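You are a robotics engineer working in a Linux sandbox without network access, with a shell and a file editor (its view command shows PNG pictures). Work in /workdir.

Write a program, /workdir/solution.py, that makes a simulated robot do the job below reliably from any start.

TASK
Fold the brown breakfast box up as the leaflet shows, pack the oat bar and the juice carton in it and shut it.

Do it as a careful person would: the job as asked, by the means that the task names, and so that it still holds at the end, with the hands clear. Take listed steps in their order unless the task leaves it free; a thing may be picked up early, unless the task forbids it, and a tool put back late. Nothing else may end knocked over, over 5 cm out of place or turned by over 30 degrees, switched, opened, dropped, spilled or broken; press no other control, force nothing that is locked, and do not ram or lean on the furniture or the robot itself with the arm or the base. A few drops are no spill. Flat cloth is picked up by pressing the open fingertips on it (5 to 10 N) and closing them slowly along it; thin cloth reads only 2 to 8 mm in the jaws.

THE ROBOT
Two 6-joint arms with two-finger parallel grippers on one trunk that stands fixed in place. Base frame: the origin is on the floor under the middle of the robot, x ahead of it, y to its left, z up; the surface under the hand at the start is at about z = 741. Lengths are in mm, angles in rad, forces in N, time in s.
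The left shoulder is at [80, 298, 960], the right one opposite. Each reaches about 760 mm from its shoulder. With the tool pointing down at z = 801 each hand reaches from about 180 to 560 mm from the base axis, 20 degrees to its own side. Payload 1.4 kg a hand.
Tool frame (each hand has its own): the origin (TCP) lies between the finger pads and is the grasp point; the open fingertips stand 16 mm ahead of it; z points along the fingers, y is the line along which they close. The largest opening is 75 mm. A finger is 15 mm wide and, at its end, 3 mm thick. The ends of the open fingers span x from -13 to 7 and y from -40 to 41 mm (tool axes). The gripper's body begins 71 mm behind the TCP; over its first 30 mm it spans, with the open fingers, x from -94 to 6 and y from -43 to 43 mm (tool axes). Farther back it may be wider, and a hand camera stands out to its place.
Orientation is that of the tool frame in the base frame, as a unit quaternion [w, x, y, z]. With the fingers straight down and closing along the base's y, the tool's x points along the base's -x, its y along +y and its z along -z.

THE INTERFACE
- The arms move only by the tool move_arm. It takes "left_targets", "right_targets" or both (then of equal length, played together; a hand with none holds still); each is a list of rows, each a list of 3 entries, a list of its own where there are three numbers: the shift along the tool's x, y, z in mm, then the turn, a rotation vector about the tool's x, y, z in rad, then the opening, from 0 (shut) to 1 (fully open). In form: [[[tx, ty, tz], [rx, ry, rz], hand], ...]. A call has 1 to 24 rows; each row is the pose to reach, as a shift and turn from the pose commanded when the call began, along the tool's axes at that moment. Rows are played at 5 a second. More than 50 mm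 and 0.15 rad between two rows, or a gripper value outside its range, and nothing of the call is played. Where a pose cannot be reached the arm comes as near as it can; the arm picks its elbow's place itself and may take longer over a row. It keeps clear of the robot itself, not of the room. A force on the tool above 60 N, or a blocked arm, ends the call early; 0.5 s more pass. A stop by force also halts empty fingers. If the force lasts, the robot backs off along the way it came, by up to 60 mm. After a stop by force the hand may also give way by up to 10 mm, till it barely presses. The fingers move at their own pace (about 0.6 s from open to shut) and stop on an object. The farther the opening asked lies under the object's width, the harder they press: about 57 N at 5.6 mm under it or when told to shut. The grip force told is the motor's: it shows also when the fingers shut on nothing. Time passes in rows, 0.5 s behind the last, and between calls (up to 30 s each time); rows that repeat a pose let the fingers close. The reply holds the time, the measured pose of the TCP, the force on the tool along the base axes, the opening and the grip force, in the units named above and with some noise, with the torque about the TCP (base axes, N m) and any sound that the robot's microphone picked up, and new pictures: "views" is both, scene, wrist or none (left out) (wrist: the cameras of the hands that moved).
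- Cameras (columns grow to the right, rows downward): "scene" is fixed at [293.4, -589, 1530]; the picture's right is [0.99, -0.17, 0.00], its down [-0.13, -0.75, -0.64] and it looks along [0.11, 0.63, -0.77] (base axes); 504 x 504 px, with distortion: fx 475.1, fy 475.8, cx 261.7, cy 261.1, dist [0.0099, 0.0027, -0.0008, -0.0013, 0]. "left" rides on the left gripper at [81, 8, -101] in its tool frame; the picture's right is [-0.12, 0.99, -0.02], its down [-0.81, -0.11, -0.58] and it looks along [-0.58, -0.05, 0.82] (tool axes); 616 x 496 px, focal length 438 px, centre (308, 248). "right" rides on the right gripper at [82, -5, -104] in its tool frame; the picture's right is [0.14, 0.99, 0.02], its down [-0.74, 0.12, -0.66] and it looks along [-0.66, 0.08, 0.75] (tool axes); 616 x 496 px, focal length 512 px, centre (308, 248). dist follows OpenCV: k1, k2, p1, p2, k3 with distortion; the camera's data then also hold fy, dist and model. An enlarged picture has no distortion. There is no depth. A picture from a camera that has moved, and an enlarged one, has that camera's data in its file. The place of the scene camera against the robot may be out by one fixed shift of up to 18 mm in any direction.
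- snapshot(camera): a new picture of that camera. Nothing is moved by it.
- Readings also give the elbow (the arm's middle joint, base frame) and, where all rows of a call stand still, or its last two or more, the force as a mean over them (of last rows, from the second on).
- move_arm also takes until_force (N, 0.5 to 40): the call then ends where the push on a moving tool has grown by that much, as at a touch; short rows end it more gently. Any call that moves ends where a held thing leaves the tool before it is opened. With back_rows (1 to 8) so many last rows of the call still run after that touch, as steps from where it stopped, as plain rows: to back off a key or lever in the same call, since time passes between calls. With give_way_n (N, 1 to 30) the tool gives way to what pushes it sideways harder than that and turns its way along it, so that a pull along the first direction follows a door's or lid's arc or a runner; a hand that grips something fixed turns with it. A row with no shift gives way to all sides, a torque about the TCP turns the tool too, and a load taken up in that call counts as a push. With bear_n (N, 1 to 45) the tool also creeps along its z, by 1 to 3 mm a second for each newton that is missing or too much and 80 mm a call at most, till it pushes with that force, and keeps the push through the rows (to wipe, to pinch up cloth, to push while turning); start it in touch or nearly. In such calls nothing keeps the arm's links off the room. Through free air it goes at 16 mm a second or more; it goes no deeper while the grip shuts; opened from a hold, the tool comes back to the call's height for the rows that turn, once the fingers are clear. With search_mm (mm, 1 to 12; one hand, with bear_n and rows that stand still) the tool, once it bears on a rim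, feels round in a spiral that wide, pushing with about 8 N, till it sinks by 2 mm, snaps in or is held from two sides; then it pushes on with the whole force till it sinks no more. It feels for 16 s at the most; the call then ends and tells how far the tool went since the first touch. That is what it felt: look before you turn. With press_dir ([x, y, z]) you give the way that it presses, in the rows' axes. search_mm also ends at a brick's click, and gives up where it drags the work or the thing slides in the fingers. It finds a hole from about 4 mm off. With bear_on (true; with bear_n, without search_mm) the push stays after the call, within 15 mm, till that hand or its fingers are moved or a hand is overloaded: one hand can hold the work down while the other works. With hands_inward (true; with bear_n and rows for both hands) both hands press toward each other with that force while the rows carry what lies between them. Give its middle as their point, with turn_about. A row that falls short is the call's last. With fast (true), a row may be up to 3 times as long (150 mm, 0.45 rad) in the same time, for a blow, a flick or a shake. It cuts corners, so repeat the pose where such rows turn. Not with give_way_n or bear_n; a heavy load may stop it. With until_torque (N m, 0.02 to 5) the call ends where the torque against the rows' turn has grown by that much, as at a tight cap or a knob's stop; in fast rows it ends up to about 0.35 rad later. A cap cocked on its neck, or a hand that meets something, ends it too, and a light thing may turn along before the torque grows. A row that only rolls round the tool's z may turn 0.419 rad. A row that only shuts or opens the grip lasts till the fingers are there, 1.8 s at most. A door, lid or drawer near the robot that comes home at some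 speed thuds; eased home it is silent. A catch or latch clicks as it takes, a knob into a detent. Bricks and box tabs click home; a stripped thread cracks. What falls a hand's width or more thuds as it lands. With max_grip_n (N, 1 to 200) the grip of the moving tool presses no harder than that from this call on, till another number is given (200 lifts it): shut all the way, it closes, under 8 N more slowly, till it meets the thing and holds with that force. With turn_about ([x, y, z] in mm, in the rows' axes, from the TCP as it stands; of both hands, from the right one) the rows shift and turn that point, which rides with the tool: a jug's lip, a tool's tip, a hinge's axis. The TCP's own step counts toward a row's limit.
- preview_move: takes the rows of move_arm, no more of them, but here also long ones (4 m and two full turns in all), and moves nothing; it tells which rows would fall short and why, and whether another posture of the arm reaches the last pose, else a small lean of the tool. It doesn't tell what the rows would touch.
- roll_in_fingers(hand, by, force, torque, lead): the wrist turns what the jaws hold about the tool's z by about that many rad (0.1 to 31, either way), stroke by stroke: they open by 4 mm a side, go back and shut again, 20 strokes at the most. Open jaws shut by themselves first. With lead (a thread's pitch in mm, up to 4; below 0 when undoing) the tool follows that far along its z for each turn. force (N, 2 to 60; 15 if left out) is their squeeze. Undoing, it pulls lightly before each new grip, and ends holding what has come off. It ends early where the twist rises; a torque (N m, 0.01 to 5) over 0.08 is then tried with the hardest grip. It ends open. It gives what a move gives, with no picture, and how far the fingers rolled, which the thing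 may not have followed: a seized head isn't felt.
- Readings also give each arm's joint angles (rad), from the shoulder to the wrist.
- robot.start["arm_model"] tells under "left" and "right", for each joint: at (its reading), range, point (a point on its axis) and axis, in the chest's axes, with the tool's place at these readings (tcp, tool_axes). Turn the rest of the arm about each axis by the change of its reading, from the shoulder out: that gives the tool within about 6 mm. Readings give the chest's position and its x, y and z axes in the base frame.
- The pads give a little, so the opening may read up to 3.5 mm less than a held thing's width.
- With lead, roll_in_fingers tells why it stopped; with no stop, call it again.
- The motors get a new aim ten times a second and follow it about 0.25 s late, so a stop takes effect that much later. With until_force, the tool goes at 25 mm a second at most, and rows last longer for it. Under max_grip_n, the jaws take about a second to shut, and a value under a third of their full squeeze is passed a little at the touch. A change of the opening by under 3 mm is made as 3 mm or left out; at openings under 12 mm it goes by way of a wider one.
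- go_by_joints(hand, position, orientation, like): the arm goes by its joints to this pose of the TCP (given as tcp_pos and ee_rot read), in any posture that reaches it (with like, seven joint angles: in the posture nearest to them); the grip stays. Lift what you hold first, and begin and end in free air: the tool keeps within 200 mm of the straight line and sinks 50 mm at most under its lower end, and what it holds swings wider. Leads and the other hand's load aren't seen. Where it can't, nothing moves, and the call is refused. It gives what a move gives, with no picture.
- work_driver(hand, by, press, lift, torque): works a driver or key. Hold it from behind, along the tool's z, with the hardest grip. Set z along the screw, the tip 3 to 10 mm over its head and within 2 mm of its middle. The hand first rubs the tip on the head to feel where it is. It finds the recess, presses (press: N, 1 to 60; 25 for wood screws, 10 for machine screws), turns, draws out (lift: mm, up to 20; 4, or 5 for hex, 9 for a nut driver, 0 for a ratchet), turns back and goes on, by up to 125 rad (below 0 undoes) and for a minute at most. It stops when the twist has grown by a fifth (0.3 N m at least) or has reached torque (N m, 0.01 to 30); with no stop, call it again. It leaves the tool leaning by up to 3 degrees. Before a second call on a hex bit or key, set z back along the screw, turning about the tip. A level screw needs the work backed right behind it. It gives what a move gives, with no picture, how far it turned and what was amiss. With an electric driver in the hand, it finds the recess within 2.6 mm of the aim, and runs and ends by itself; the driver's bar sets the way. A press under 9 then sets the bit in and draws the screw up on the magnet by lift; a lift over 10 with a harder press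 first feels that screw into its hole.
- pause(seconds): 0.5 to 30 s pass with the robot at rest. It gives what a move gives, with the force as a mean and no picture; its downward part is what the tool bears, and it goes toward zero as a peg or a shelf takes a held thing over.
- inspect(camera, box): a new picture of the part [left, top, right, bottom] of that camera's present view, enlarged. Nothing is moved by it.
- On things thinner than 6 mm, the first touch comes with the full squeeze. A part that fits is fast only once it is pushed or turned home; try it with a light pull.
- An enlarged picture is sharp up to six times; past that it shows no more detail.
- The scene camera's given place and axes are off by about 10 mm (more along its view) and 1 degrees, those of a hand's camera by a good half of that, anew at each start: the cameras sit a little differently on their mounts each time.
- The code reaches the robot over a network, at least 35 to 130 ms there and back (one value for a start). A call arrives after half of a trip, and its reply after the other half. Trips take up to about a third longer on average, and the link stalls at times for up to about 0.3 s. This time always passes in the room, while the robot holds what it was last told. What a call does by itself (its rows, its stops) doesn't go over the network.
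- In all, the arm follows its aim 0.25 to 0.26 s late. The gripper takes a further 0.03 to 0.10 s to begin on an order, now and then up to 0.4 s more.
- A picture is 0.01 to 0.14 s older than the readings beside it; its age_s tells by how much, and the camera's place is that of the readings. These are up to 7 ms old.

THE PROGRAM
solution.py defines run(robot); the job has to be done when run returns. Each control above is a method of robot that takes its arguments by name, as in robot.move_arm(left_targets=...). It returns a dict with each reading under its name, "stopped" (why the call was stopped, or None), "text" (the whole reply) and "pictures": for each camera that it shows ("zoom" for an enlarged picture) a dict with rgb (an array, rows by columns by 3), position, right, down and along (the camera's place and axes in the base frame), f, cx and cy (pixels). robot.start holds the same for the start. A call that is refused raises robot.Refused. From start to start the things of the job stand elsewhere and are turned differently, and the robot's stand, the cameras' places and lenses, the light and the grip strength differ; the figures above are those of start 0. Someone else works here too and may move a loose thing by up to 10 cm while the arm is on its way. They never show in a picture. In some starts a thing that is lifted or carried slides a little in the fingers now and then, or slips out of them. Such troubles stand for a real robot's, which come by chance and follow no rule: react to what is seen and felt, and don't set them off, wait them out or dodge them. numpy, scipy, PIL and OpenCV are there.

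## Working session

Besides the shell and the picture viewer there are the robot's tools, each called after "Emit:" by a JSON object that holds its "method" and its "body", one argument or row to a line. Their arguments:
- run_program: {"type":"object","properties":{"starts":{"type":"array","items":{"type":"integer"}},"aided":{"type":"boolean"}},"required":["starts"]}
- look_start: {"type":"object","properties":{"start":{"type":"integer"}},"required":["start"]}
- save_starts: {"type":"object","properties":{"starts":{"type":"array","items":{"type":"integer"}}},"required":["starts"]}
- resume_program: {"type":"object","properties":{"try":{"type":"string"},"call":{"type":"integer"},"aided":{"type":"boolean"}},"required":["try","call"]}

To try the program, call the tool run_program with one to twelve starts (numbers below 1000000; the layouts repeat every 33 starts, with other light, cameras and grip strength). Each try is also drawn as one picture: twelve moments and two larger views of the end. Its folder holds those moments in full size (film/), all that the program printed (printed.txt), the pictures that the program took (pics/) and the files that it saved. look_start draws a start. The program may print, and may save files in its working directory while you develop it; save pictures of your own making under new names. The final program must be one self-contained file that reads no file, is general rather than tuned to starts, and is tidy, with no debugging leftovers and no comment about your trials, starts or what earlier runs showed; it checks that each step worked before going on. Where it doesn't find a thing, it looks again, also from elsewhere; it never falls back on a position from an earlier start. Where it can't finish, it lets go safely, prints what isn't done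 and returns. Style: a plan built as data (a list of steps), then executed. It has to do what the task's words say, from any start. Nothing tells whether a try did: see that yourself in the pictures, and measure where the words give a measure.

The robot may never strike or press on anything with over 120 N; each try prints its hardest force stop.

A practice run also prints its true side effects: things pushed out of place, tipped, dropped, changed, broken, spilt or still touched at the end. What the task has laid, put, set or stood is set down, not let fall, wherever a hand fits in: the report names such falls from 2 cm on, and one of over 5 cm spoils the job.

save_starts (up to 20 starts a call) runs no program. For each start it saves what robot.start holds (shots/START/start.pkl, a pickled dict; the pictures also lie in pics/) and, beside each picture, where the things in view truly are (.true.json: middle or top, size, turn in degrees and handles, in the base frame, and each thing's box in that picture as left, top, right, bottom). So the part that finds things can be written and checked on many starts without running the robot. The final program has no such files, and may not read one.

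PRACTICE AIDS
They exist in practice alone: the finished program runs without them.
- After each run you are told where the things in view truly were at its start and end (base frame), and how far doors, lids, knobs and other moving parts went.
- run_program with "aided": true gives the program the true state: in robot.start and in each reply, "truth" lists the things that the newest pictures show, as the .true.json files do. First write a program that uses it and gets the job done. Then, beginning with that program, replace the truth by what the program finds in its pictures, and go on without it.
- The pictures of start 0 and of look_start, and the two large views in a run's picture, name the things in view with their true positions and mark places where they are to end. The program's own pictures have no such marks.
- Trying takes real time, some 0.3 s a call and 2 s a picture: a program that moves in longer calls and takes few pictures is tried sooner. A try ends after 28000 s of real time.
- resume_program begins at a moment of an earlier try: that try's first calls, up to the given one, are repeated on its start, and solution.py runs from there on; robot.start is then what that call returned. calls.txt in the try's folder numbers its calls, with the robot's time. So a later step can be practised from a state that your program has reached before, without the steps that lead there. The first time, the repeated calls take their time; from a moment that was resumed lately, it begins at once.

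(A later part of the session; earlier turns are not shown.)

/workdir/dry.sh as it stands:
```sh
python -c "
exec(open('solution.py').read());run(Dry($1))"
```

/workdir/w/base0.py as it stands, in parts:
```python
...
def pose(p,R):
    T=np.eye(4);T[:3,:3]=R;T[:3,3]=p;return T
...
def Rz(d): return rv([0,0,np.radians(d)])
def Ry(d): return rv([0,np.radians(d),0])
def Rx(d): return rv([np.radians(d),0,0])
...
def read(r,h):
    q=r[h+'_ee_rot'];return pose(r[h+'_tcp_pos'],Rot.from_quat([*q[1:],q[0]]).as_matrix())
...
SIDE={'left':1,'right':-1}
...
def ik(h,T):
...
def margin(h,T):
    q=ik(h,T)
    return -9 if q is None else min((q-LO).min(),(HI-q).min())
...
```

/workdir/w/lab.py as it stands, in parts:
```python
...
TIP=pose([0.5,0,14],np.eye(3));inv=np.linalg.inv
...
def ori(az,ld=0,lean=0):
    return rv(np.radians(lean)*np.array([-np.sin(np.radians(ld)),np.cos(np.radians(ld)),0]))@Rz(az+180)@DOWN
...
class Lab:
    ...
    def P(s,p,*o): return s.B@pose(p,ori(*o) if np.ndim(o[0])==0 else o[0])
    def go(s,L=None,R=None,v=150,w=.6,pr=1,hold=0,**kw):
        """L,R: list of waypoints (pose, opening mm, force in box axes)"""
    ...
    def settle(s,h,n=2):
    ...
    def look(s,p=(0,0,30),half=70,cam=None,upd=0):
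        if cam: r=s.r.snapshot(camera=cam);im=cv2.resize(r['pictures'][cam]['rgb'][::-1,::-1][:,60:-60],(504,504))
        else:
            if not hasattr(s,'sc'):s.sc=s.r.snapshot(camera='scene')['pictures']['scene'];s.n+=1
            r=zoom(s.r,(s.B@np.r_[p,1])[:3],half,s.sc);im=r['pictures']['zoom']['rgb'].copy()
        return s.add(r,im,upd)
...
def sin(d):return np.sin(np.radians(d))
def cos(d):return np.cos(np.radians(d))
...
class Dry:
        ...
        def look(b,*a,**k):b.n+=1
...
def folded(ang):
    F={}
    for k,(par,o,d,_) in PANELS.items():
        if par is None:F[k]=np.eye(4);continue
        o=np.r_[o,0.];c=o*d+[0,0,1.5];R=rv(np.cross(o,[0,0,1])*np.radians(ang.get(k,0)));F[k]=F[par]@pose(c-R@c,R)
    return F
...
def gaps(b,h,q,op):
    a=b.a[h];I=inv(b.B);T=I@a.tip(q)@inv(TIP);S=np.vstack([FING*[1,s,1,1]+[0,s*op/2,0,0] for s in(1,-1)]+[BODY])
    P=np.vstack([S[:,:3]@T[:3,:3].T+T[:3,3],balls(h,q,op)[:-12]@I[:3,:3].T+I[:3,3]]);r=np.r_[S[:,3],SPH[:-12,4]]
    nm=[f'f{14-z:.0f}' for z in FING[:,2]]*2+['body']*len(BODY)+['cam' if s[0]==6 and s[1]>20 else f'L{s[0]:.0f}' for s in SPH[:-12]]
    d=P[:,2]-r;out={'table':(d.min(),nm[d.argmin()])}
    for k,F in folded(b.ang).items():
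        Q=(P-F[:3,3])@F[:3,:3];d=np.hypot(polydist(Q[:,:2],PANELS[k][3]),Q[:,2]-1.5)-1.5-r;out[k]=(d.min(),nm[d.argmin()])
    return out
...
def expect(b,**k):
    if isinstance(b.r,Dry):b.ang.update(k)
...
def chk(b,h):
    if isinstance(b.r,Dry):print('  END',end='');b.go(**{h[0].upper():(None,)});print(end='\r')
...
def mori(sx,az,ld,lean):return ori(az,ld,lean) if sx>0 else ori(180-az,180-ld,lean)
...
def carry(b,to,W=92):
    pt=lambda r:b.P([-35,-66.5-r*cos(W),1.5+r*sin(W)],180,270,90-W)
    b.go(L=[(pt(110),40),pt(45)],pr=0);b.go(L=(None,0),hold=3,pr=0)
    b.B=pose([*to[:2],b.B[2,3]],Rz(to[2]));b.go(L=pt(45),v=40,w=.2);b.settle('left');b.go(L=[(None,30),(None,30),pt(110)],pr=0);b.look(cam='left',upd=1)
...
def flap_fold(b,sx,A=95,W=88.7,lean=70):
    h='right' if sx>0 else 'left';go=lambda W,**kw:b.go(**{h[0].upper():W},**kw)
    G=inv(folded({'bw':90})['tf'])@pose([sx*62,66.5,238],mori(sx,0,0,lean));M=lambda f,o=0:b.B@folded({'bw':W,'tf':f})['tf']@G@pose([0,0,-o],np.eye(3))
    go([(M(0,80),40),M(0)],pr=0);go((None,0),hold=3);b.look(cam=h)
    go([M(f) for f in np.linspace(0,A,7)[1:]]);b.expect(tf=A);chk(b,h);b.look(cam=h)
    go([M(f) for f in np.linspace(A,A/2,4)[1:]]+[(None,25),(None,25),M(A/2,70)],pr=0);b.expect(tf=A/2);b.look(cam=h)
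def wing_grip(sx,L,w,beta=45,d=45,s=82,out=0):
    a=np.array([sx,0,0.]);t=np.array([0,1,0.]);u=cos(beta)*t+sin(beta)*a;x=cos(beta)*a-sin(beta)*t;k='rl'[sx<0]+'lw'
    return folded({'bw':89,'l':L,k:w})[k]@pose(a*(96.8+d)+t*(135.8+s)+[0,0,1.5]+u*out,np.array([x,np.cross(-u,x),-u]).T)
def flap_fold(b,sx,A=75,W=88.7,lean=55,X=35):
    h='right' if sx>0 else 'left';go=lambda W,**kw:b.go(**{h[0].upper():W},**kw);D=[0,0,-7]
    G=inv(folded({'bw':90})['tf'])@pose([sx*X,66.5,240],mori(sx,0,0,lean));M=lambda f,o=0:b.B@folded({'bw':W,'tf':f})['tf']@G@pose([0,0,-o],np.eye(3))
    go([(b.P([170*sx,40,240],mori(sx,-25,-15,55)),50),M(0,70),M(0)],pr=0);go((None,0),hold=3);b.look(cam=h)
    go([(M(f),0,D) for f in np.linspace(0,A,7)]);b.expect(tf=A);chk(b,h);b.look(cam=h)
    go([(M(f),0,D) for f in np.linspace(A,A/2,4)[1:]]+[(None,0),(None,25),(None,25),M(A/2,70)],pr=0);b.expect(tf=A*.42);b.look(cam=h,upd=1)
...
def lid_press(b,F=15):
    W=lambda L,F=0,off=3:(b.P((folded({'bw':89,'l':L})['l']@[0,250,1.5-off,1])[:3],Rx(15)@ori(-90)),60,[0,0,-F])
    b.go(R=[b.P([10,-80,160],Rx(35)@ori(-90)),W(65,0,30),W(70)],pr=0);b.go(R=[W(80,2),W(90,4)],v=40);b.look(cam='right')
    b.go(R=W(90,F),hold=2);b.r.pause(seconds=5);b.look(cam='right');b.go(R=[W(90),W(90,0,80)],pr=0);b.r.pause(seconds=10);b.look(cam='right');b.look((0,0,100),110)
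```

Emit:
{"method": "resume_program", "body": {
  "try": "054_start6",
  "call": 230,
  "aided": true
}}

```text
start 6: the program ran to its end; ended at 545 s after 47 calls; force stops 0; side effects: none; picture: runs/057_start6/film.png
truly, at the start (base frame, mm): brown breakfast box middle [405.0, 51.0, 734.0], turned -86.0 degrees; oat bar middle [398.0, 422.0, 742.0], turned -111.0 degrees; brown breakfast box inside top [409.0, 51.0, 735.0], turned -86.0 degrees; juice carton middle [639.0, -189.0, 748.0], turned -176.0 degrees; brown breakfast box left front ear middle [297.0, 179.0, 734.0], turned to -0.0 degrees (shut 90.0, open 0.0); brown breakfast box left outer wall middle [396.0, 194.0, 734.0], turned to 0.0 degrees (shut 90.0, open 0.0); brown breakfast box left wall top middle [393.0, 231.0, 734.0], turned to 0.0 degrees (shut 90.0, open 0.0); brown breakfast box left inner wall middle [391.0, 269.0, 734.0], turned to 0.0 degrees (shut 90.0, open 0.0); brown breakfast box front wall middle [304.0, 45.0, 734.0], turned to 0.0 degrees (shut 90.0, open 0.0); brown breakfast box left back ear middle [496.0, 192.0, 734.0], turned to 0.0 degrees (shut 90.0, open 0.0); brown breakfast box back wall middle [506.0, 57.0, 734.0], turned to -0.0 degrees (shut 90.0, open 0.0); brown breakfast box right inner wall middle [418.0, -167.0, 734.0], turned to 0.0 degrees (shut 90.0, open 0.0); brown breakfast box right front ear middle [314.0, -90.0, 734.0], turned to -0.0 degrees (shut 90.0, open 0.0); brown breakfast box right outer wall middle [414.0, -92.0, 734.0], turned to 0.0 degrees (shut 90.0, open 0.0); brown breakfast box right wall top middle [416.0, -130.0, 734.0], turned to 0.0 degrees (shut 90.0, open 0.0); brown breakfast box left lid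 wing middle [598.0, 186.0, 734.0], turned to 0.0 degrees (shut 90.0, open 0.0)
truly, at the end (base frame, mm): brown breakfast box middle [345.0, -72.0, 734.0], turned -105.0 degrees; oat bar middle [398.0, 422.0, 742.0], turned -111.0 degrees; brown breakfast box inside top [349.0, -73.0, 735.0], turned -105.0 degrees; juice carton middle [639.0, -189.0, 748.0], turned -176.0 degrees; brown breakfast box tuck flap middle [378.0, -81.0, 938.0], turned to 80.0 degrees (shut 90.0, open 0.0); brown breakfast box lid middle [408.0, -89.0, 868.0], turned to -0.1 degrees (shut 90.0, open 0.0); brown breakfast box right lid wing middle [360.0, -194.0, 869.0], turned to 48.1 degrees (shut 90.0, open 0.0); brown breakfast box left lid wing middle [419.0, 27.0, 869.0], turned to 47.9 degrees (shut 90.0, open 0.0); brown breakfast box right wall top middle [318.0, -173.0, 803.0], turned to 90.1 degrees (shut 90.0, open 0.0); brown breakfast box front wall middle [281.0, -54.0, 768.0], turned to 89.4 degrees (shut 90.0, open 0.0); brown breakfast box left wall top middle [373.0, 30.0, 803.0], turned to 85.0 degrees (shut 90.0, open 0.0); brown breakfast box left outer wall middle [373.0, 33.0, 769.0], turned to 89.6 degrees (shut 90.0, open 0.0); brown breakfast box right front ear middle [282.0, -164.0, 768.0], turned to 89.6 degrees (shut 90.0, open 0.0); brown breakfast box right inner wall middle [319.0, -170.0, 769.0], turned to 89.3 degrees (shut 90.0, open 0.0); brown breakfast box left inner wall middle [372.0, 26.0, 770.0], turned to 94.3 degrees (shut 90.0, open 0.0); brown breakfast box left front ear middle [337.0, 39.0, 768.0], turned to 89.6 degrees (shut 90.0, open 0.0)
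truly, parts that move: brown breakfast box left front ear turns from 90 (shut) to 0 (open) degrees: -0 at the start, -0 to 89.6 on the way, 89.6 at the end; brown breakfast box left outer wall turns from 90 (shut) to 0 (open) degrees: 0 at the start, 0 to 89.6 on the way, 89.6 at the end; brown breakfast box left wall top turns from 90 (shut) to 0 (open) degrees: 0 at the start, 0 to 85.2 on the way, 85 at the end; brown breakfast box left inner wall turns from 90 (shut) to 0 (open) degrees: 0 at the start, 0 to 94.3 on the way, 94.3 at the end; brown breakfast box front wall turns from 90 (shut) to 0 (open) degrees: 0 at the start, 0 to 89.4 on the way, 89.4 at the end; brown breakfast box left back ear turns from 90 (shut) to 0 (open) degrees: 0 at the start, 0 to 89.6 on the way, 89.6 at the end; brown breakfast box back wall turns from 90 (shut) to 0 (open) degrees: -0 at the start, -0 to 91.1 on the way, 91 at the end; brown breakfast box right inner wall turns from 90 (shut) to 0 (open) degrees: 0 at the start, 0 to 89.3 on the way, 89.3 at the end
49 low=90 lwt=85 rlw=48 row=90 rwt=90
9 r [ 35.   71.9 239.9] err [-0.9 -2.  -4. ] f [ 1.  -0.4  1.4] op 2.2
   # 10  box [-0.4 -0.6  0. ] -0.3 t0
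11 r [ 35.   31.6 205.3] err [-0.7 -4.  -9.9] f [-2.1  3.3 -6.8] op 2.2
   # 12  box [ 0.2 -2.8  5. ] 0.8 t5 l=6 lfe=90 tf=81
   # 14  box [-0.1 -3.6  0. ] -0.2 t0 l=0 tf=38
   # 16  box [0. 0. 0.] 0.0 t0
17 l [-91.2  34.7 169.4] err [-7.8  3.7 -5.2] f [ 5.   0.3 -1.2] op 0.0
17 r [ 91.2  34.7 169.4] err [ 5.8  3.3 -3.8] f [-4.   0.2 -0.8] op 0.0
   # 18  box [ -0.2 -25.4   1. ] -0.2 t0 l=2
19 l [-91.2 -35.8  80.8] err [ 1.4  0.2 -1.1] f [ 0.9 -0.9  0.5] op 0.0
19 r [ 91.2 -35.8  80.8] err [-2.4 -2.6 -3.2] f [-0.3 -0.7  1.3] op 0.0
   # 20  box [   9.2 -109.5    0. ] -6.5 t0 bw=91
   # 22  box [   9.2 -109.5    0. ] -6.4 t0
   # 24  box [  10.  -112.8    0. ] -6.2 t0
   # 27  box [67.9 -0.7  0. ] -5.9 t0 l=7 llw=53 riw=89
   CLEAR 28 arm 26 [5, 10] body -17
   !! 28 ["right hand out of reach, approached as far as the arm can: row 13 (row 13: the arm would meet the robot's body; short by 6.0 mm and 0.105 rad)"] None
28 r [-10.  -68.1 118.7] err [5.4 1.8 3.5] f [-1.1 -5.4 11.7] op 49.7
   # 29  box [67.9 -0.7  0. ] -5.9 t0
   CLEAR 30 arm 80 [16, 28] body -17
   !! 30 ["right hand out of reach, approached as far as the arm can: row 1 (row 1: the arm would meet the robot's body; short by 5.0 mm and 0.052 rad)"] None
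30 l [-25.  78.  50.] err [ 5.   6.9 21.6] f [ 3.7 -1.1 -7.9] op 0.0
30 r [-10.  -48.  106.3] err [  5.6 -17.2  15.9] f [-7.5 -3.6 19.8] op 49.7
   # 31  box [67.9 -0.7  0. ] -5.9 t0 llw=54
   CLEAR 32 arm 81 [16, 28] body -17
   !! 32 ["right hand out of reach, approached as far as the arm can: row 1 (row 1: the arm would meet the robot's body; short by 4.0 mm and 0.035 rad)"] None
32 r [-10.  -54.8  75.2] err [  5.8 -10.3  46.4] f [-10.7  -5.1  20.5] op 49.7
   # 33  box [67.9 -0.7  0. ] -5.9 t0
   # 34  box [67.9 -0.6  0. ] -5.9 t0
   CLEAR 35 arm 92 [0, 10] body -17
   # 36  box [72.9 -0.   0. ] -6.1 t0 l=2 llw=48
   CLEAR 37 arm 166 [0, 10] body -17
   CLEAR 38 arm 167 [14, 10] body 8
38 r [ -0.  -46.4  75.8] err [  0.8 -19.8  37.2] f [ -9.4  -9.1 -84.5] op 59.7
   # 39  box [-0.1 -0.1  1. ] -0.4 t0 rfe=90 tf=132
   CLEAR 40 arm 167 [14, 10] body -2
40 r [ -0.  -46.4  75.8] err [ 15.5 -32.7  28.2] f [ -4.5 -11.2 -82.6] op 59.7
   # 41  box [-0.1 -0.   0. ] -0.4 t0 tf=134
   CLEAR 42 arm 170 [14, 10] body 1
   # 43  box [-15.9  16.    0. ] -3.6 t0 l=-0 tf=80
   # 44  box [-15.9  16.    0. ] -3.6 t0
```

View /workdir/w/m.png

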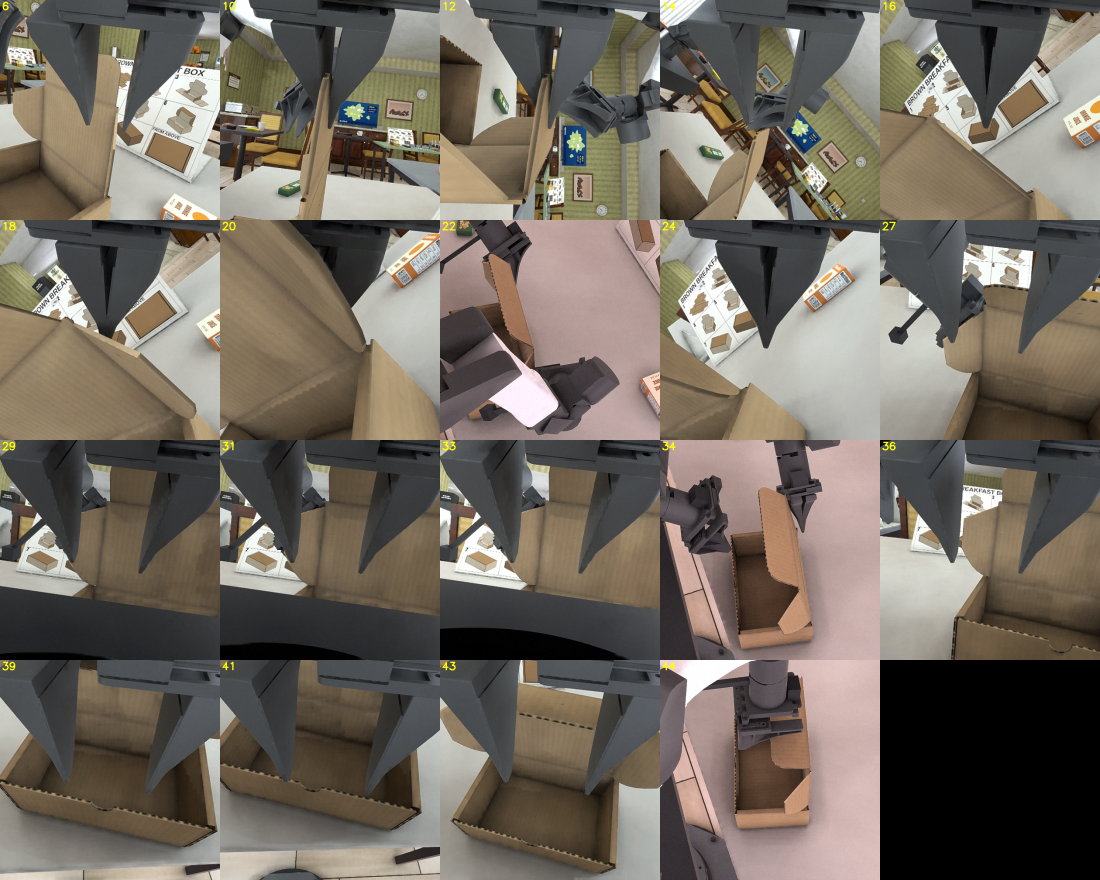

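```bash
cd /workdir; cat w/opt.py; python - <<'E'
exec(open('w/lab.py').read())
b=Lab(Dry('054',230));b.expect(fw=88,bw=89,lfe=90,lbe=90,rfe=90,rbe=90,row=90,rwt=90,riw=90,low=90,lwt=90,liw=90,l=33,tf=38,llw=88,rlw=88)
for x0,y0 in((500,0),(500,50),(520,50)):
  b.B=pose([x0,y0,732.5],Rz(-90));o=[]
  for ld in(170,180,190,200):
   for lean in(40,50,60,70):
    for az in(-10,0,10):
      T=b.P([-25,80,50],ld+az,ld,lean);m=min(margin('left',t@inv(TIP)) for t in(T,b.P([-25,100,50],ld+az,ld,lean),b.P([-130,100,70],ld+az,ld,lean)))
      if m>.1:
        q=ik('left',T@inv(TIP));g=gaps(b,'left',q,0);o.append((round(m,2),ld,lean,az,round(q[2],2),{k:(round(v[0]),v[1]) for k,v in g.items() if v[0]<12}))
  print(x0,y0);[print('  ',*e) for e in sorted(o,key=lambda e:-e[0])[:6]]
E
```

```text
exec(open('/workdir/w/lab.py').read())
b=Lab(Dry());b.B=pose([430,0,738],Rz(-90))
for a in b.a.values():a.cal=a.cal*0
SS=np.r_[14-FING[:,2],14-FING[:,2],np.full(len(BODY)+len(SPH)-12,90.)]
def score(h,T,op,ang,touch=(),det=0):
    q=ik(h,T@inv(TIP))
    if q is None:return -99
    m=min((q-LO).min(),(HI-q).min(),(q[2]-.3)*.6)
    if m<0.05 and not det:return -50+m
    I=inv(b.B);M=I@T@inv(TIP);S=np.vstack([FING*[1,s,1,1]+[0,s*op/2,0,0] for s in(1,-1)]+[BODY]);W=balls(h,q,op)
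    P=np.vstack([S[:,:3]@M[:3,:3].T+M[:3,3],W[:-12]@I[:3,:3].T+I[:3,3]]);r=np.r_[S[:,3],SPH[:-12,4]]
    p=W[6:];out={'joint':m*80,'robot':(np.hypot(np.maximum(p[:,0]-158,0),np.maximum(abs(p[:,2]-830)-45,0))-SPH[6:,4]).min()*.6}
    k=1/np.clip(SS/80,.01,1);far=SS>20;out['table']=((P[:,2]-r-3)*k)[far].min()
    for n,F in folded(ang).items():
        Q=(P-F[:3,3])@F[:3,:3];d=np.hypot(polydist(Q[:,:2],PANELS[n][3]),Q[:,2]-1.5)-1.5-r
        out[n]=(d*k)[far].min()+(12 if n in touch else 0)
    return {k:round(float(v)) for k,v in sorted(out.items(),key=lambda e:e[1])[:4]} if det else min(out.values())
def best(h,p,op,ang,touch=(),azs=range(-165,76,30),side=0):
    from scipy.optimize import minimize
    print('--',np.round(p),ang)
    for az in azs:
        T=lambda x:b.P(p,az,np.degrees(np.arctan2(x[1],x[0])),np.hypot(*x))@pose([0,-side*op/2,0],np.eye(3));f=lambda x:-score(h,T(x),op,ang,touch)
        G=[(x,y) for x in range(-30,76,20) for y in range(-60,21,20)];x=min(G,key=f)
        x=minimize(f,x,method='Nelder-Mead',options=dict(maxfev=40,initial_simplex=np.array(x)+[[0,0],[8,0],[0,8]])).x
        if f(x)<0:print(az,round(np.degrees(np.arctan2(x[1],x[0]))),round(np.hypot(*x)),score(h,T(x),op,ang,touch,1))
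def earpt(ang,sx,sy,E,d=48,h=20,off=4):
    return (folded(ang)['bw' if sy>0 else 'fw']@[sx*(105+d*cos(E)+off*sin(E)),sy*(66.5+h),1.5+d*sin(E)-off*cos(E),1])[:3]
500 0
   0.85 200 40 -10 1.09 {'bw': (-7, 'f34'), 'l': (-15, 'L6'), 'llw': (7, 'L6')}
   0.79 200 50 -10 1.33 {'bw': (-7, 'f41'), 'l': (-13, 'f78'), 'tf': (11, 'L6'), 'llw': (-5, 'L6')}
   0.79 200 50 0 1.28 {'bw': (-8, 'f41'), 'l': (-13, 'f68'), 'llw': (-2, 'L6')}
   0.79 200 50 10 1.23 {'bw': (-7, 'f41'), 'l': (-14, 'L6'), 'llw': (0, 'L6')}
   0.76 200 40 0 1.02 {'bw': (-6, 'f34'), 'l': (-14, 'L6'), 'llw': (10, 'L6')}
   0.71 190 50 -10 1.13 {'bw': (-8, 'f49'), 'l': (-15, 'L6'), 'llw': (-14, 'L6')}
500 50
   0.82 200 40 -10 1.21 {'bw': (-7, 'f34'), 'l': (-15, 'L6'), 'llw': (7, 'L6')}
   0.78 200 40 0 1.15 {'bw': (-7, 'f34'), 'l': (-14, 'L6'), 'llw': (10, 'L6')}
   0.75 200 40 10 1.09 {'bw': (-7, 'f34'), 'l': (-9, 'L6'), 'llw': (10, 'cam')}
   0.75 200 50 -10 1.41 {'bw': (-7, 'f34'), 'l': (-13, 'f78'), 'tf': (11, 'L6'), 'llw': (-5, 'L6')}
   0.75 200 50 0 1.36 {'bw': (-7, 'f34'), 'l': (-13, 'f68'), 'llw': (-2, 'L6')}
   0.74 200 50 10 1.31 {'bw': (-7, 'f41'), 'l': (-14, 'L6'), 'llw': (0, 'L6')}
520 50
   0.75 200 50 -10 1.26 {'bw': (-7, 'f34'), 'l': (-13, 'f78'), 'tf': (11, 'L6'), 'llw': (-5, 'L6')}
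   0.75 200 50 0 1.2 {'bw': (-7, 'f34'), 'l': (-13, 'f68'), 'llw': (-2, 'L6')}
   0.74 200 50 10 1.15 {'bw': (-7, 'f41'), 'l': (-14, 'L6'), 'llw': (0, 'L6')}
   0.72 200 40 -10 1.03 {'bw': (-7, 'f34'), 'l': (-15, 'L6'), 'llw': (7, 'L6')}
   0.66 200 40 0 0.96 {'bw': (-7, 'f34'), 'l': (-14, 'L6'), 'llw': (10, 'L6')}
   0.58 200 60 -10 1.43 {'bw': (-7, 'f41'), 'l': (-13, 'f68'), 'tf': (10, 'L6'), 'lbe': (11, 'f78'), 'low': (11, 'body'), 'lwt': (8, 'f78'), 'liw': (8, 'f78'), 'llw': (-15, 'L6')}
```

```bash
cd /workdir; cat >> w/lab.py <<'E'
def wings(b,to,L1=37,beta=45):
    G=lambda sx,*w:(b.B@wing_grip(sx,*w[:2],beta,46,80,out=w[2]),*w[3:]);M=lambda W:{k:[G(sx,*w) for w in W] for k,sx in(('L',-1),('R',1))}
    b.go(**M([(0,0,80,50),(0,0,0,50)]),pr=0);b.go(**M([(0,0,0,0)]),hold=3)
    b.go(**M([(0,w,0,0) for w in(15,30,45)]),pr=0);b.B=pose([*to[:2],b.B[2,3]],Rz(to[2]));b.expect(llw=45,rlw=45)
    b.go(**M([(0,w,0,0) for w in(45,60,75,90,96)]),v=60,pr=0);b.expect(llw=96,rlw=96);b.look(cam='left')
    b.go(**M([(L,96,0,0,[0,0,-2]) for L in np.linspace(0,L1,5)[1:]]+[(L1,90,0,0)]),v=60);b.expect(l=L1,llw=90,rlw=90);chk(b,'left');b.look(cam='right')
    b.go(R=[G(1,L1,88,0,20),G(1,L1,88,0,20),G(1,L1-5,86,40,20),G(1,15,60,60,20),G(1,0,50,80,20)],v=80,pr=0);b.look(cam='right',upd=0)
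    def W(L,f,lean,F=0,off=4,r=44,X=0):
        M=folded({'bw':89,'l':L,'tf':f})['tf'];p=(M@[X,265.3+r,1.5-off,1])[:3];u=np.array([X,66.5,35])-p
        return (b.P(p,Rx(lean)@ori(-90)),50,F*u/np.linalg.norm(u))
    H=lambda off:(b.P((folded({'bw':89,'l':L1,'tf':34})['tf']@[50,300,-off,1])[:3],Ry(35)@Rx(20)@ori(-90)),0)
    b.go(R=[H(60),H(20),H(2)],v=80);b.look(cam='right')
    b.go(L=[G(-1,L1,88,0,20),G(-1,L1,88,0,20),G(-1,L1-5,86,40,20),G(-1,15,60,60,20),G(-1,10,20,60,20)],v=80,pr=0);b.look(cam='right',upd=1)
    S=lambda y,z:(b.P([-20-(z-52)*1.1,y,z],198,188,38),0)
    b.go(R=[W(46,34,22)]);b.expect(l=46);b.look(cam='right',upd=1)
    b.go(L=[S(100,130),S(100,52),S(84,52)],pr=0)
    b.go(R=[W(50,42,25,1),W(53,55,35,2),W(54,70,45,3),W(54,85,55,3.5)],v=50);b.expect(l=54,tf=85);chk(b,'right');b.look(cam='right')
    b.go(R=[W(54,100,62,4),W(54,116,68,4.5)],L=(None,0,[0,-3,0]),v=50);b.expect(l=54,tf=116);chk(b,'right');b.look(cam='right')
    b.go(R=[W(62,116,68,4.5),W(69,114,68,4.5)],v=40);b.expect(l=69,tf=114);chk(b,'right');b.look(cam='right');b.look((0,0,100),110)
    b.go(R=[W(69,104,68,0),W(62,104,58,0,25)],L=[S(84,52),S(100,52),S(100,150),b.P([-190,50,170],-150,190,45)],v=80,pr=0);b.look(cam='right',upd=1);b.expect(l=70,tf=103)
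E
cat > solution.py <<'E'
exec(open('/workdir/w/lab.py').read())
def run(robot):
    b=Lab(robot);P=b.P;b.expect(fw=88,bw=89,lfe=90,lbe=90,rfe=90,rbe=90,row=90,rwt=90,riw=90,low=90,lwt=90,liw=90)
    b.go(L=P([-220,-20,200],-130,200,35),pr=0);flap_fold(b,1,84);wings(b,(505,0,-90));lid_press(b)
E
sh dry.sh "'054',230" 2>&1 | grep -v "gap [1-9] "| tail -44
```

```text
Traceback (most recent call last):
  File "<string>", line 2, in <module>
    exec(open('solution.py').read());run(Dry('054',230))
                                     ~~~^^^^^^^^^^^^^^^^
  File "<string>", line 4, in run
  File "<string>", line 432, in wings
  File "<string>", line 81, in go
  File "<string>", line 24, in solve
RuntimeError: unreachable left [605.  105.8 862.5]
  gap 11 l llw:-2f2@0.1
  gap 11 r rlw:-2f2@0.1
  gap 12 l llw:-5f23@0.1
  gap 12 r rlw:-5f23@0.1
  gap 13 l tf:3f78@1.0 llw:-5f23@0.5
  gap 13 r tf:3f78@1.0 rlw:-5f23@0.5
  gap 15 l tf:6f78@0.0 llw:-3f4@0.2
  gap 15 r tf:6f78@0.0 rlw:-3f4@0.2
  END  gap 16 l tf:5f78@0.3 llw:-2f2@0.3
  gap 18 r tf:4f78@0.0 rlw:5f2@0.3
  gap 20 r tf:-1f2@1.0
  gap 22 l tf:4f78@0.0 llw:5f2@0.2
  gap 24 r tf:-6f23@0.5
```

```bash
cd /workdir; sed -i 's/b.go(L=\[S(100,130),S(100,52),S(84,52)\],pr=0)/V=b.P([-150,90,100],205,205,48);b.go(L=[(V,0),S(96,56),S(84,52)],pr=0)/; s/L=\[S(84,52),S(100,52),S(100,150),b.P(\[-190,50,170\],-150,190,45)\]/L=[S(84,52),S(96,56),V,b.P([-190,20,150],-150,200,45)]/' w/lab.py;  sh dry.sh "'054',230" 2>&1 | grep -v "gap 1\?[0-9] "| tail -44
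```

```text
Traceback (most recent call last):
  File "<string>", line 2, in <module>
    exec(open('solution.py').read());run(Dry('054',230))
                                     ~~~^^^^^^^^^^^^^^^^
  File "<string>", line 4, in run
  File "<string>", line 432, in wings
  File "<string>", line 81, in go
  File "<string>", line 24, in solve
RuntimeError: unreachable left [601.   24.4 788.5]
  gap 20 r tf:-1f2@1.0
  gap 22 l tf:4f78@0.0 llw:5f2@0.2
  gap 24 r tf:-6f23@0.5
```

```bash
cd /workdir; sed -i 's/S=lambda y,z:(b.P(\[-20-(z-52)\*1.1,y,z\],198,188,38),0)/S=lambda y,z:(b.P([-20-(z-52)*1.1,y+4,z],205,202,40),0)/' w/lab.py; sed -i 's/(505,0,-90)/(495,10,-90)/' solution.py;  sh dry.sh "'054',230" 2>&1 | grep -v "gap 1\?[0-9] "| tail -44
```

```text
  gap 20 r tf:-1f2@1.0
  gap 22 l tf:4f78@0.0 llw:5f2@0.2
  gap 24 r tf:-6f23@0.5
  gap 26 l bw:3f28@1.0 l:3f28@1.0
  gap 27 r tf:-7f34@0.6
  END  gap 28 r tf:2f2@0.3
  gap 30 l bw:3f28@0.5 l:3f28@0.5
  gap 30 r tf:-5f18@0.9
  END  gap 31 r tf:2f2@0.2
  gap 33 r fw:3f10@1.0 tf:2f2@0.1
  END  gap 34 r fw:3f10@1.0 tf:1f2@0.2
  gap 37 l bw:3f28@0.0 l:3f28@0.0
  gap 37 r fw:1f4@0.1 tf:3f2@0.0
  gap 39 r l:-1f2@1.0 tf:7f7@1.0
  gap 40 r l:-7f34@1.0 tf:-7f34@1.0
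  gap 42 r l:-7f34@0.6 tf:-7f34@0.1
  gap 44 r l:-7f34@0.0 tf:-7f34@0.6
```

Emit:
{"method": "resume_program", "body": {
  "try": "054_start6",
  "call": 230,
  "aided": true
}}

```text
start 6: the program crashed; ended at 509 s after 34 calls; force stops 0; side effects: none; picture: runs/058_start6/film.png
truly, at the start (base frame, mm): brown breakfast box middle [405.0, 51.0, 734.0], turned -86.0 degrees; oat bar middle [398.0, 422.0, 742.0], turned -111.0 degrees; brown breakfast box inside top [409.0, 51.0, 735.0], turned -86.0 degrees; juice carton middle [639.0, -189.0, 748.0], turned -176.0 degrees; brown breakfast box left front ear middle [297.0, 179.0, 734.0], turned to -0.0 degrees (shut 90.0, open 0.0); brown breakfast box left outer wall middle [396.0, 194.0, 734.0], turned to 0.0 degrees (shut 90.0, open 0.0); brown breakfast box left wall top middle [393.0, 231.0, 734.0], turned to 0.0 degrees (shut 90.0, open 0.0); brown breakfast box left inner wall middle [391.0, 269.0, 734.0], turned to 0.0 degrees (shut 90.0, open 0.0); brown breakfast box front wall middle [304.0, 45.0, 734.0], turned to 0.0 degrees (shut 90.0, open 0.0); brown breakfast box left back ear middle [496.0, 192.0, 734.0], turned to 0.0 degrees (shut 90.0, open 0.0); brown breakfast box back wall middle [506.0, 57.0, 734.0], turned to -0.0 degrees (shut 90.0, open 0.0); brown breakfast box right inner wall middle [418.0, -167.0, 734.0], turned to 0.0 degrees (shut 90.0, open 0.0); brown breakfast box right front ear middle [314.0, -90.0, 734.0], turned to -0.0 degrees (shut 90.0, open 0.0); brown breakfast box right outer wall middle [414.0, -92.0, 734.0], turned to 0.0 degrees (shut 90.0, open 0.0); brown breakfast box right wall top middle [416.0, -130.0, 734.0], turned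 to 0.0 degrees (shut 90.0, open 0.0); brown breakfast box left lid wing middle [598.0, 186.0, 734.0], turned to 0.0 degrees (shut 90.0, open 0.0)
truly, at the end (base frame, mm): brown breakfast box middle [518.0, 71.0, 734.0], turned -91.0 degrees; oat bar middle [398.0, 422.0, 742.0], turned -111.0 degrees; brown breakfast box inside top [522.0, 71.0, 735.0], turned -91.0 degrees; juice carton middle [639.0, -189.0, 748.0], turned -176.0 degrees; brown breakfast box tuck flap middle [456.0, 73.0, 884.0], turned to 52.3 degrees (shut 90.0, open 0.0); brown breakfast box left lid wing middle [519.0, 169.0, 828.0], turned to 88.2 degrees (shut 90.0, open 0.0); brown breakfast box front wall middle [451.0, 73.0, 768.0], turned to 89.7 degrees (shut 90.0, open 0.0); brown breakfast box left wall top middle [520.0, 177.0, 803.0], turned to 85.1 degrees (shut 90.0, open 0.0); brown breakfast box left outer wall middle [520.0, 180.0, 769.0], turned to 89.6 degrees (shut 90.0, open 0.0); brown breakfast box left inner wall middle [520.0, 173.0, 770.0], turned to 94.3 degrees (shut 90.0, open 0.0); brown breakfast box lid middle [535.0, 71.0, 846.0], turned to 47.1 degrees (shut 90.0, open 0.0); brown breakfast box right front ear middle [479.0, -33.0, 767.0], turned to 89.6 degrees (shut 90.0, open 0.0); brown breakfast box right lid wing middle [515.0, -26.0, 828.0], turned to 88.2 degrees (shut 90.0, open 0.0); brown breakfast box right wall top middle [516.0, -34.0, 803.0], turned to 90.2 degrees (shut 90.0, open 0.0); brown breakfast box right inner wall middle [516.0, -30.0, 769.0], turned to 89.2 degrees (shut 90.0, open 0.0); brown breakfast box right outer wall middle [516.0, -37.0, 769.0], turned to 89.6 degrees (shut 90.0, open 0.0)
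truly, parts that move: brown breakfast box left front ear turns from 90 (shut) to 0 (open) degrees: -0 at the start, -0 to 89.6 on the way, 89.6 at the end; brown breakfast box left outer wall turns from 90 (shut) to 0 (open) degrees: 0 at the start, 0 to 89.6 on the way, 89.6 at the end; brown breakfast box left wall top turns from 90 (shut) to 0 (open) degrees: 0 at the start, 0 to 85.2 on the way, 85.1 at the end; brown breakfast box left inner wall turns from 90 (shut) to 0 (open) degrees: 0 at the start, 0 to 94.3 on the way, 94.3 at the end; brown breakfast box front wall turns from 90 (shut) to 0 (open) degrees: 0 at the start, 0 to 89.7 on the way, 89.7 at the end; brown breakfast box left back ear turns from 90 (shut) to 0 (open) degrees: 0 at the start, 0 to 89.6 on the way, 89.6 at the end; brown breakfast box back wall turns from 90 (shut) to 0 (open) degrees: -0 at the start, -0 to 91.1 on the way, 91.1 at the end; brown breakfast box right inner wall turns from 90 (shut) to 0 (open) degrees: 0 at the start, 0 to 89.2 on the way, 89.2 at the end
resumed (np.float64(4.499999999999844), '/workdir/runs/054_start6/state.pkl')
3 r [ 35.   71.9 239.9] err [-0.6 -2.3 -6.6] f [ 1.6 -0.8  2.2] op 2.2
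   # 4  box [-0.6 -0.2  0. ] -0.2 t0 bw=89 fw=89 liw=94 low=90 lwt=85 rlw=3 row=90 rwt=90
5 r [ 35.   31.6 205.3] err [ -0.3  -4.3 -10. ] f [-3.3  4.4 -7. ] op 2.2
   # 6  box [ 0.5 -3.   5. ] 1.1 t4 l=6 lbe=90 lfe=90 tf=81
   # 8  box [-0.8 -3.8  0. ] 0.2 t0 l=0 tf=38
10 l [-142.8   69.1  150.8] err [-2.  -0.1 -3.9] f [ 0.1 -0.3  0.7] op 2.2
10 r [142.8  69.1 150.8] err [ 2.2 -1.  -6.1] f [-0.2 -0.2  0.9] op 2.2
   # 13  box [-3.6  0.4  2. ] -1.3 t1 l=-2 llw=97 rlw=92 tf=31
14 l [-96.8 -16.5 108.5] err [-2.5 -1.7  1.7] f [ 1.1  4.3 -1.7] op 2.2
14 r [ 96.8 -16.5 108.5] err [ 0.7 -1.5  2.7] f [-0.7  3.5 -1. ] op 2.2
   # 15  box [-0.8  9.4  6. ] -0.3 t5 bw=91 l=29 llw=91 rfe=90 rlw=90
   # 17  box [ 2.  12.4  8. ] -0.8 t7 rlw=84
18 r [ 50.  -39.8 190.7] err [-1.7  9.4 12.6] f [-0.2 -0.9 -1.7] op 0.0
   # 19  box [ 2.  12.2  8. ] -0.8 t7 riw=89 tf=36
   # 21  box [ 4.4 10.2  7. ] -1.3 t6 llw=85 tf=40
22 r [  0.  -66.3 174.7] err [-8.2  7.4  6.6] f [ 0.7 -0.6 -1.3] op 49.7
   # 23  box [-35.2 -10.4   1. ] -2.2 t1 l=31 tf=64
   CLEAR 25 arm -3 [6, 10] body 91
25 r [ -0.  -68.1 118.7] err [ 6.9 -3.3 -5.4] f [-0.7  3.4 -1. ] op 49.7
   # 26  box [-24.8   9.1   0. ] 1.4 t0 l=60 llw=88 rlw=88 tf=66
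27 l [-20.  88.  52.] err [1.8 7.4 2.1] f [-1.3 -5.1  1.4] op 0.0
27 r [  0.  -48.  106.3] err [  5.5  -6.1 -10.7] f [-0.2  4.3 -0.4] op 49.7
   # 28  box [-25.3  13.3   0. ] 1.2 t0 l=63 tf=92
29 r [  0.  -54.8  75.2] err [ 1.8 -0.1 -3.2] f [ 0.3  3.3 -0.4] op 49.7
   # 30  box [-24.7  17.1   0. ] 1.4 t0 tf=98
   # 32  box [-24.7  17.1   0. ] 1.4 t0
   # 34  box [-31.7  20.7   0. ] 2.4 t0 l=47 tf=52
Traceback (most recent call last):
  File "solution.py", line 4, in run
    b.go(L=P([-220,-20,200],-130,200,35),pr=0);flap_fold(b,1,84);wings(b,(495,10,-90));lid_press(b)
                                                                                       ~~~~~~~~~^^^
  File "<string>", line 415, in lid_press
  File "<string>", line 81, in go
  File "<string>", line 24, in solve
RuntimeError: unreachable right [477.   68.9 884.4]
```

View /workdir/w/m.png

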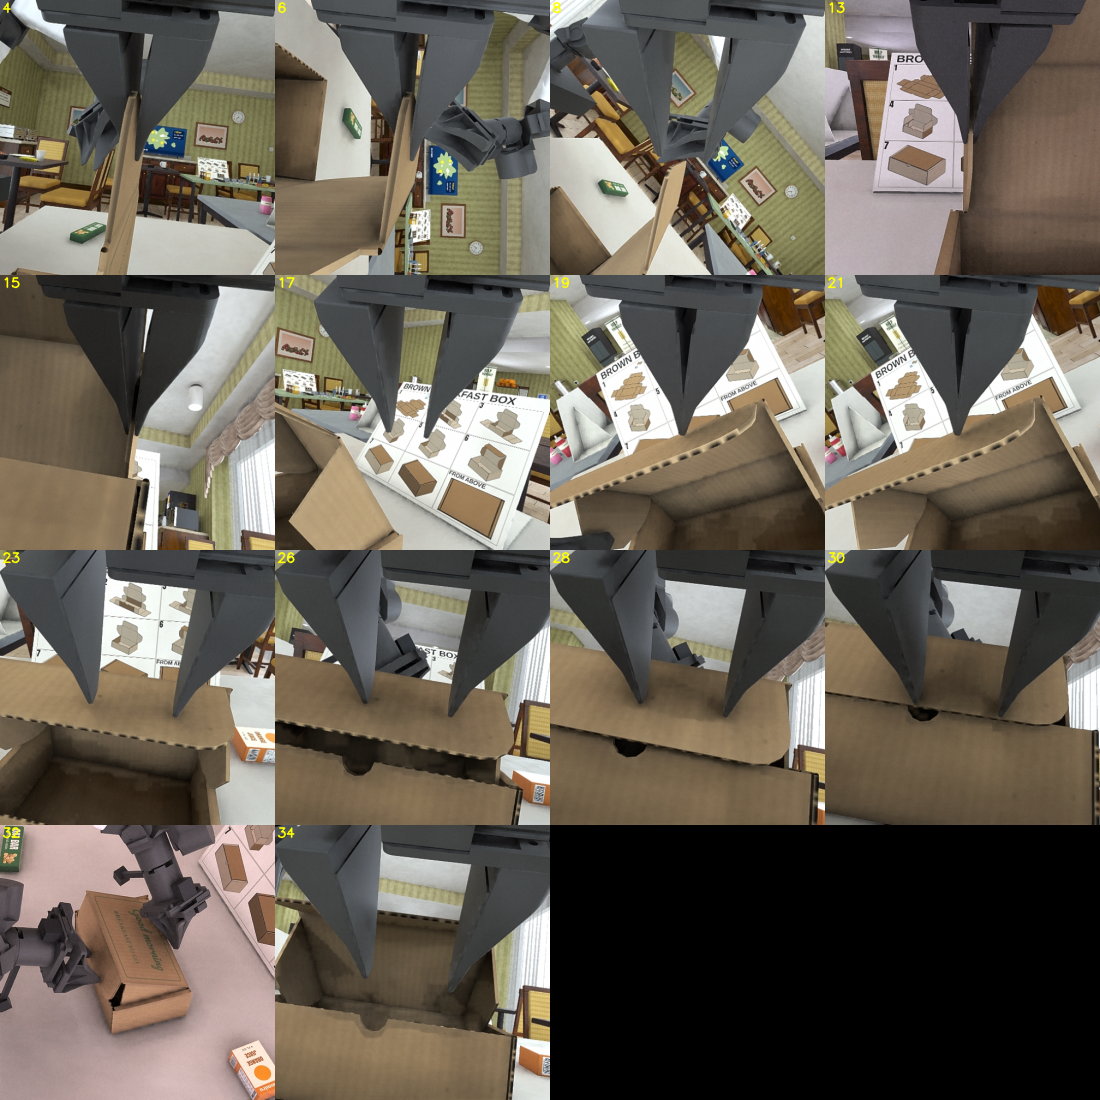

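```bash
cd /workdir; python - <<'E'
import json,glob
for f in sorted(glob.glob('shots/6/pics/*scene*.true.json')):
    d=json.load(open(f));d=d if isinstance(d,list) else d.get('things',d)
    for t in d:
        if not t['name'].startswith('brown') or 'inside' in t['name']:print(t)
E
cat >> w/lab.py <<'E'
def pack(b,h,c,yaw,size,grip,at,lean=20):
    sx=1 if h=='right' else -1;go=lambda W,**kw:b.go(**{h[0].upper():W},**kw);z0=b.B[2,3];sh=np.degrees(np.arctan2(300*SIDE[h]-c[1],60-c[0]))
    az=max((yaw,yaw+180),key=lambda a:cos(a-sh));zt=max(6,size[2]/2-8);back=(size[2]/2-zt)*sin(lean)/cos(lean)
    G=lambda z:pose([c[0]-back*cos(az),c[1]-back*sin(az),z0+z],ori(az,az,lean));op=min(75,size[1]+24)
    go([(G(70),op),G(zt+25)],pr=0);b.look(cam=h);go(G(zt),v=50);b.settle(h);go((None,0),hold=6,max_grip_n=grip);print(b.last[h+'_grip_force']);go(G(40),v=60);b.look(cam=h)
    Q=lambda z,dx=0:b.P([at[0]-back*sx+dx*sx,at[1],z],mori(sx,0,0,lean))
    go([Q(100,150),Q(100)]);b.look(cam=h);go([Q(40),Q(zt+3)],v=60);b.settle(h);b.look(cam=h);go((None,size[1]+9),hold=3,max_grip_n=200);go(Q(100),v=80);b.look(cam=h,upd=1)
def nudge(b,h,X,w):
    sx=1 if h=='right' else -1;go=lambda W,**kw:b.go(**{h[0].upper():W},**kw);Q=lambda y,z:b.P([X,y,z],mori(sx,0,0,10))
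    go([(Q(-28,80),0),Q(-28,10)],v=80);go(Q(60-w-4,10),v=40);b.look(cam=h);go([Q(0,12),Q(0,110)],v=80);b.look(cam=h,upd=1)
E
cat > solution.py <<'E'
exec(open('/workdir/w/lab.py').read())
def run(robot):
    b=Lab(robot);P=b.P;b.expect(fw=88,bw=89,lfe=90,lbe=90,rfe=90,rbe=90,row=90,rwt=90,riw=90,low=90,lwt=90,liw=90)
    b.go(R=P([220,-20,120],-70,-30,25),L=P([-220,-20,120],-110,210,25),pr=0)
    pack(b,'left',(398,422),-111,(112,39,18),5,(-20,8));nudge(b,'left',-20,39);b.go(L=P([-220,-20,200],-130,200,35),pr=0)
    pack(b,'right',(639,-189),-86,(82,48,31),7,(30,-12))
E
sh dry.sh "'054',230" 2>&1 | tail -24
```

```text
{'name': 'oat bar', 'centre': [398.0, 422.0, 742.0], 'size': [113.0, 39.0, 18.0], 'yaw': -111.0, 'tilt': 0, 'foot_top_z': [732.0, 751.0], 'box': [189, 83, 209, 110]}
{'name': 'brown breakfast box inside', 'top': [409.0, 51.0, 735.0], 'size': [172.0, 106.0], 'yaw': -86.0}
{'name': 'juice carton', 'centre': [639.0, -189.0, 748.0], 'size': [52.0, 88.0, 30.0], 'yaw': -176.0, 'tilt': 0, 'foot_top_z': [732.0, 763.0], 'box': [372, 244, 420, 295]}
Traceback (most recent call last):
  File "<string>", line 2, in <module>
    exec(open('solution.py').read());run(Dry('054',230))
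                                     ~~~^^^^^^^^^^^^^^^^
  File "<string>", line 6, in run
  File "<string>", line 441, in pack
  File "<string>", line 438, in <lambda>
  File "<string>", line 81, in go
  File "<string>", line 24, in solve
RuntimeError: unreachable right [ 596.6 -193.5  811.6]
  gap 4 l table:4f2@1.0
  gap 5 l table:4f2@0.0
0.1
  gap 6 l table:8f2@0.1
  gap 8 l tf:1L3@0.9
  gap 11 l table:7f2@1.0 base:4f2@1.0 l:-19L3@1.0 tf:-25L3@1.0
  gap 13 l table:7f2@0.1 base:4f2@0.1 l:-19L3@0.1 tf:-25L3@0.1
  gap 14 l base:9f2@0.1 l:-15L3@0.1 tf:-25L3@0.1
  gap 16 l table:9f2@1.0 base:6f2@1.0 tf:5L3@0.1
  gap 17 l table:9f2@1.0 base:6f2@1.0 l:-28L3@1.0 tf:-34L3@1.0
  gap 19 l table:10f2@0.0 base:7f2@0.0 l:-26L3@0.0 tf:-31L3@0.0
```

```bash
cd /workdir; python - <<'E'
s=open('w/lab.py').read()
s=s.replace("def pack(b,h,c,yaw,size,grip,at,lean=20):","def pack(b,h,c,yaw,size,grip,at,lean=20,yl=0):").replace("z0+z],ori(az,az,lean));op","z0+z],Ry(-yl-(z-zt)*.15)@ori(az,az,lean));op").replace("[at[0]-back*sx+dx*sx,at[1],z],mori(sx,0,0,lean))","[at[0]-back*sx+dx*sx,at[1],z],Rx(yl*.5)@mori(sx,0,0,lean+max(z-40,0)*.2))").replace("b.P([X,y,z],mori(sx,0,0,10))","b.P([X,y,z],mori(sx,0,0,20))")
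open('w/lab.py','w').write(s)
E
cat > solution.py <<'E'
exec(open('/workdir/w/lab.py').read())
def run(robot):
    b=Lab(robot);P=b.P;b.expect(fw=88,bw=89,lfe=90,lbe=90,rfe=90,rbe=90,row=90,rwt=90,riw=90,low=90,lwt=90,liw=90)
    b.go(R=P([270,-80,120],-70,-30,25),pr=0);carry(b,(410,-30,-55),90);b.go(L=P([-200,-80,120],-140,200,25),pr=0)
    pack(b,'left',(398,422),-111,(113,39,18),5,(-20,6));nudge(b,'left',-20,39);carry(b,(410,30,-125),90);b.go(L=pose([330,300,880],ori(180,180,15)),pr=0)
    pack(b,'right',(639,-189),-86,(88,52,30),7,(30,-12),yl=16);carry(b,(440,0,-90),90)
E
sh dry.sh "'054',230" 2>&1 | tail -44
```

```text
  gap 3 l fw:-4f23@0.1
  gap 4 l fw:-5f23@1.0 llw:7cam@0.0
  gap 10 l table:4f2@1.0
  gap 11 l table:4f2@0.0
0.1
  gap 12 l table:8f2@0.1
  gap 17 l table:7f2@1.0 base:4f2@1.0
  gap 19 l table:7f2@0.1 base:4f2@0.1
  gap 20 l base:9f2@0.1
  gap 22 l table:8f2@1.0 base:5f2@1.0
  gap 23 l table:8f2@0.2 base:5f2@0.2 l:7body@1.0 tf:6L3@1.0
  gap 25 l table:9f2@0.0 base:6f2@0.0 l:10body@0.0 tf:9L3@0.0
  gap 28 l fw:-4f23@0.1
  gap 29 l fw:-6f23@1.0 l:-11body@0.0 tf:-19L3@0.4 rfe:-2f14@0.0 row:-3f23@0.0 rwt:-4f23@0.0 riw:-6f23@0.0 rlw:-11body@0.0
  gap 36 r table:-5f2@1.0
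  gap 37 r table:5f2@0.0
0.1
  gap 38 r table:9f2@0.1
  gap 40 r l:-6L6@0.4 tf:-0L6@0.4 rlw:-13L6@0.4
  gap 42 r table:8f2@1.0 base:5f2@1.0
  gap 44 r table:4f2@0.1 base:1f2@0.1 fw:-7f68@0.1
  gap 45 r table:9f2@0.1 base:6f2@0.1 fw:-6f68@0.1
   CLEAR 47 arm -63 [9, 10] body 99
  gap 48 l fw:-4f23@0.1
   CLEAR 48 arm -43 [11, 15] body 114
  gap 49 l fw:-6f23@0.5 lfe:1f23@0.0 low:4f23@0.0 lwt:-1f23@0.0 liw:-1f18@0.0
   CLEAR 49 arm -62 [8, 10] body 114
   CLEAR 50 arm -56 [8, 9] body 114
```

```bash
cd /workdir; sed -i 's/zt=max(6,size\[2\]\/2-8);/zt=max(6,size[2]\/2-8)+yl*.45;/; s/go(\[Q(100,150),Q(100)\])/go([Q(100,170)@pose([0,25*sx,0],np.eye(3)),Q(100)])/' w/lab.py; sed -i 's/yl=16);carry/yl=16);b.go(R=pose([330,-300,880],ori(180,180,15)),pr=0);carry/' solution.py; sh dry.sh "'054',230" 2>&1 | tail -9
```

```text
  gap 36 r table:2f2@1.0
0.1
  gap 40 r l:1L6@0.3 tf:8L6@0.3 rlw:-14L6@0.3
   CLEAR 40 arm 190 [16, 15] body 4
  gap 44 r base:8f2@0.1 fw:-4f68@0.1
  gap 45 r fw:-3f58@0.1
  gap 47 r l:-6f68@0.3 tf:-7f78@0.3 rlw:-10f49@0.3
  gap 49 l fw:-4f23@0.1
  gap 50 l fw:-6f23@0.5 lfe:1f23@0.0 low:4f23@0.0 lwt:-1f23@0.0 liw:-1f18@0.0
```

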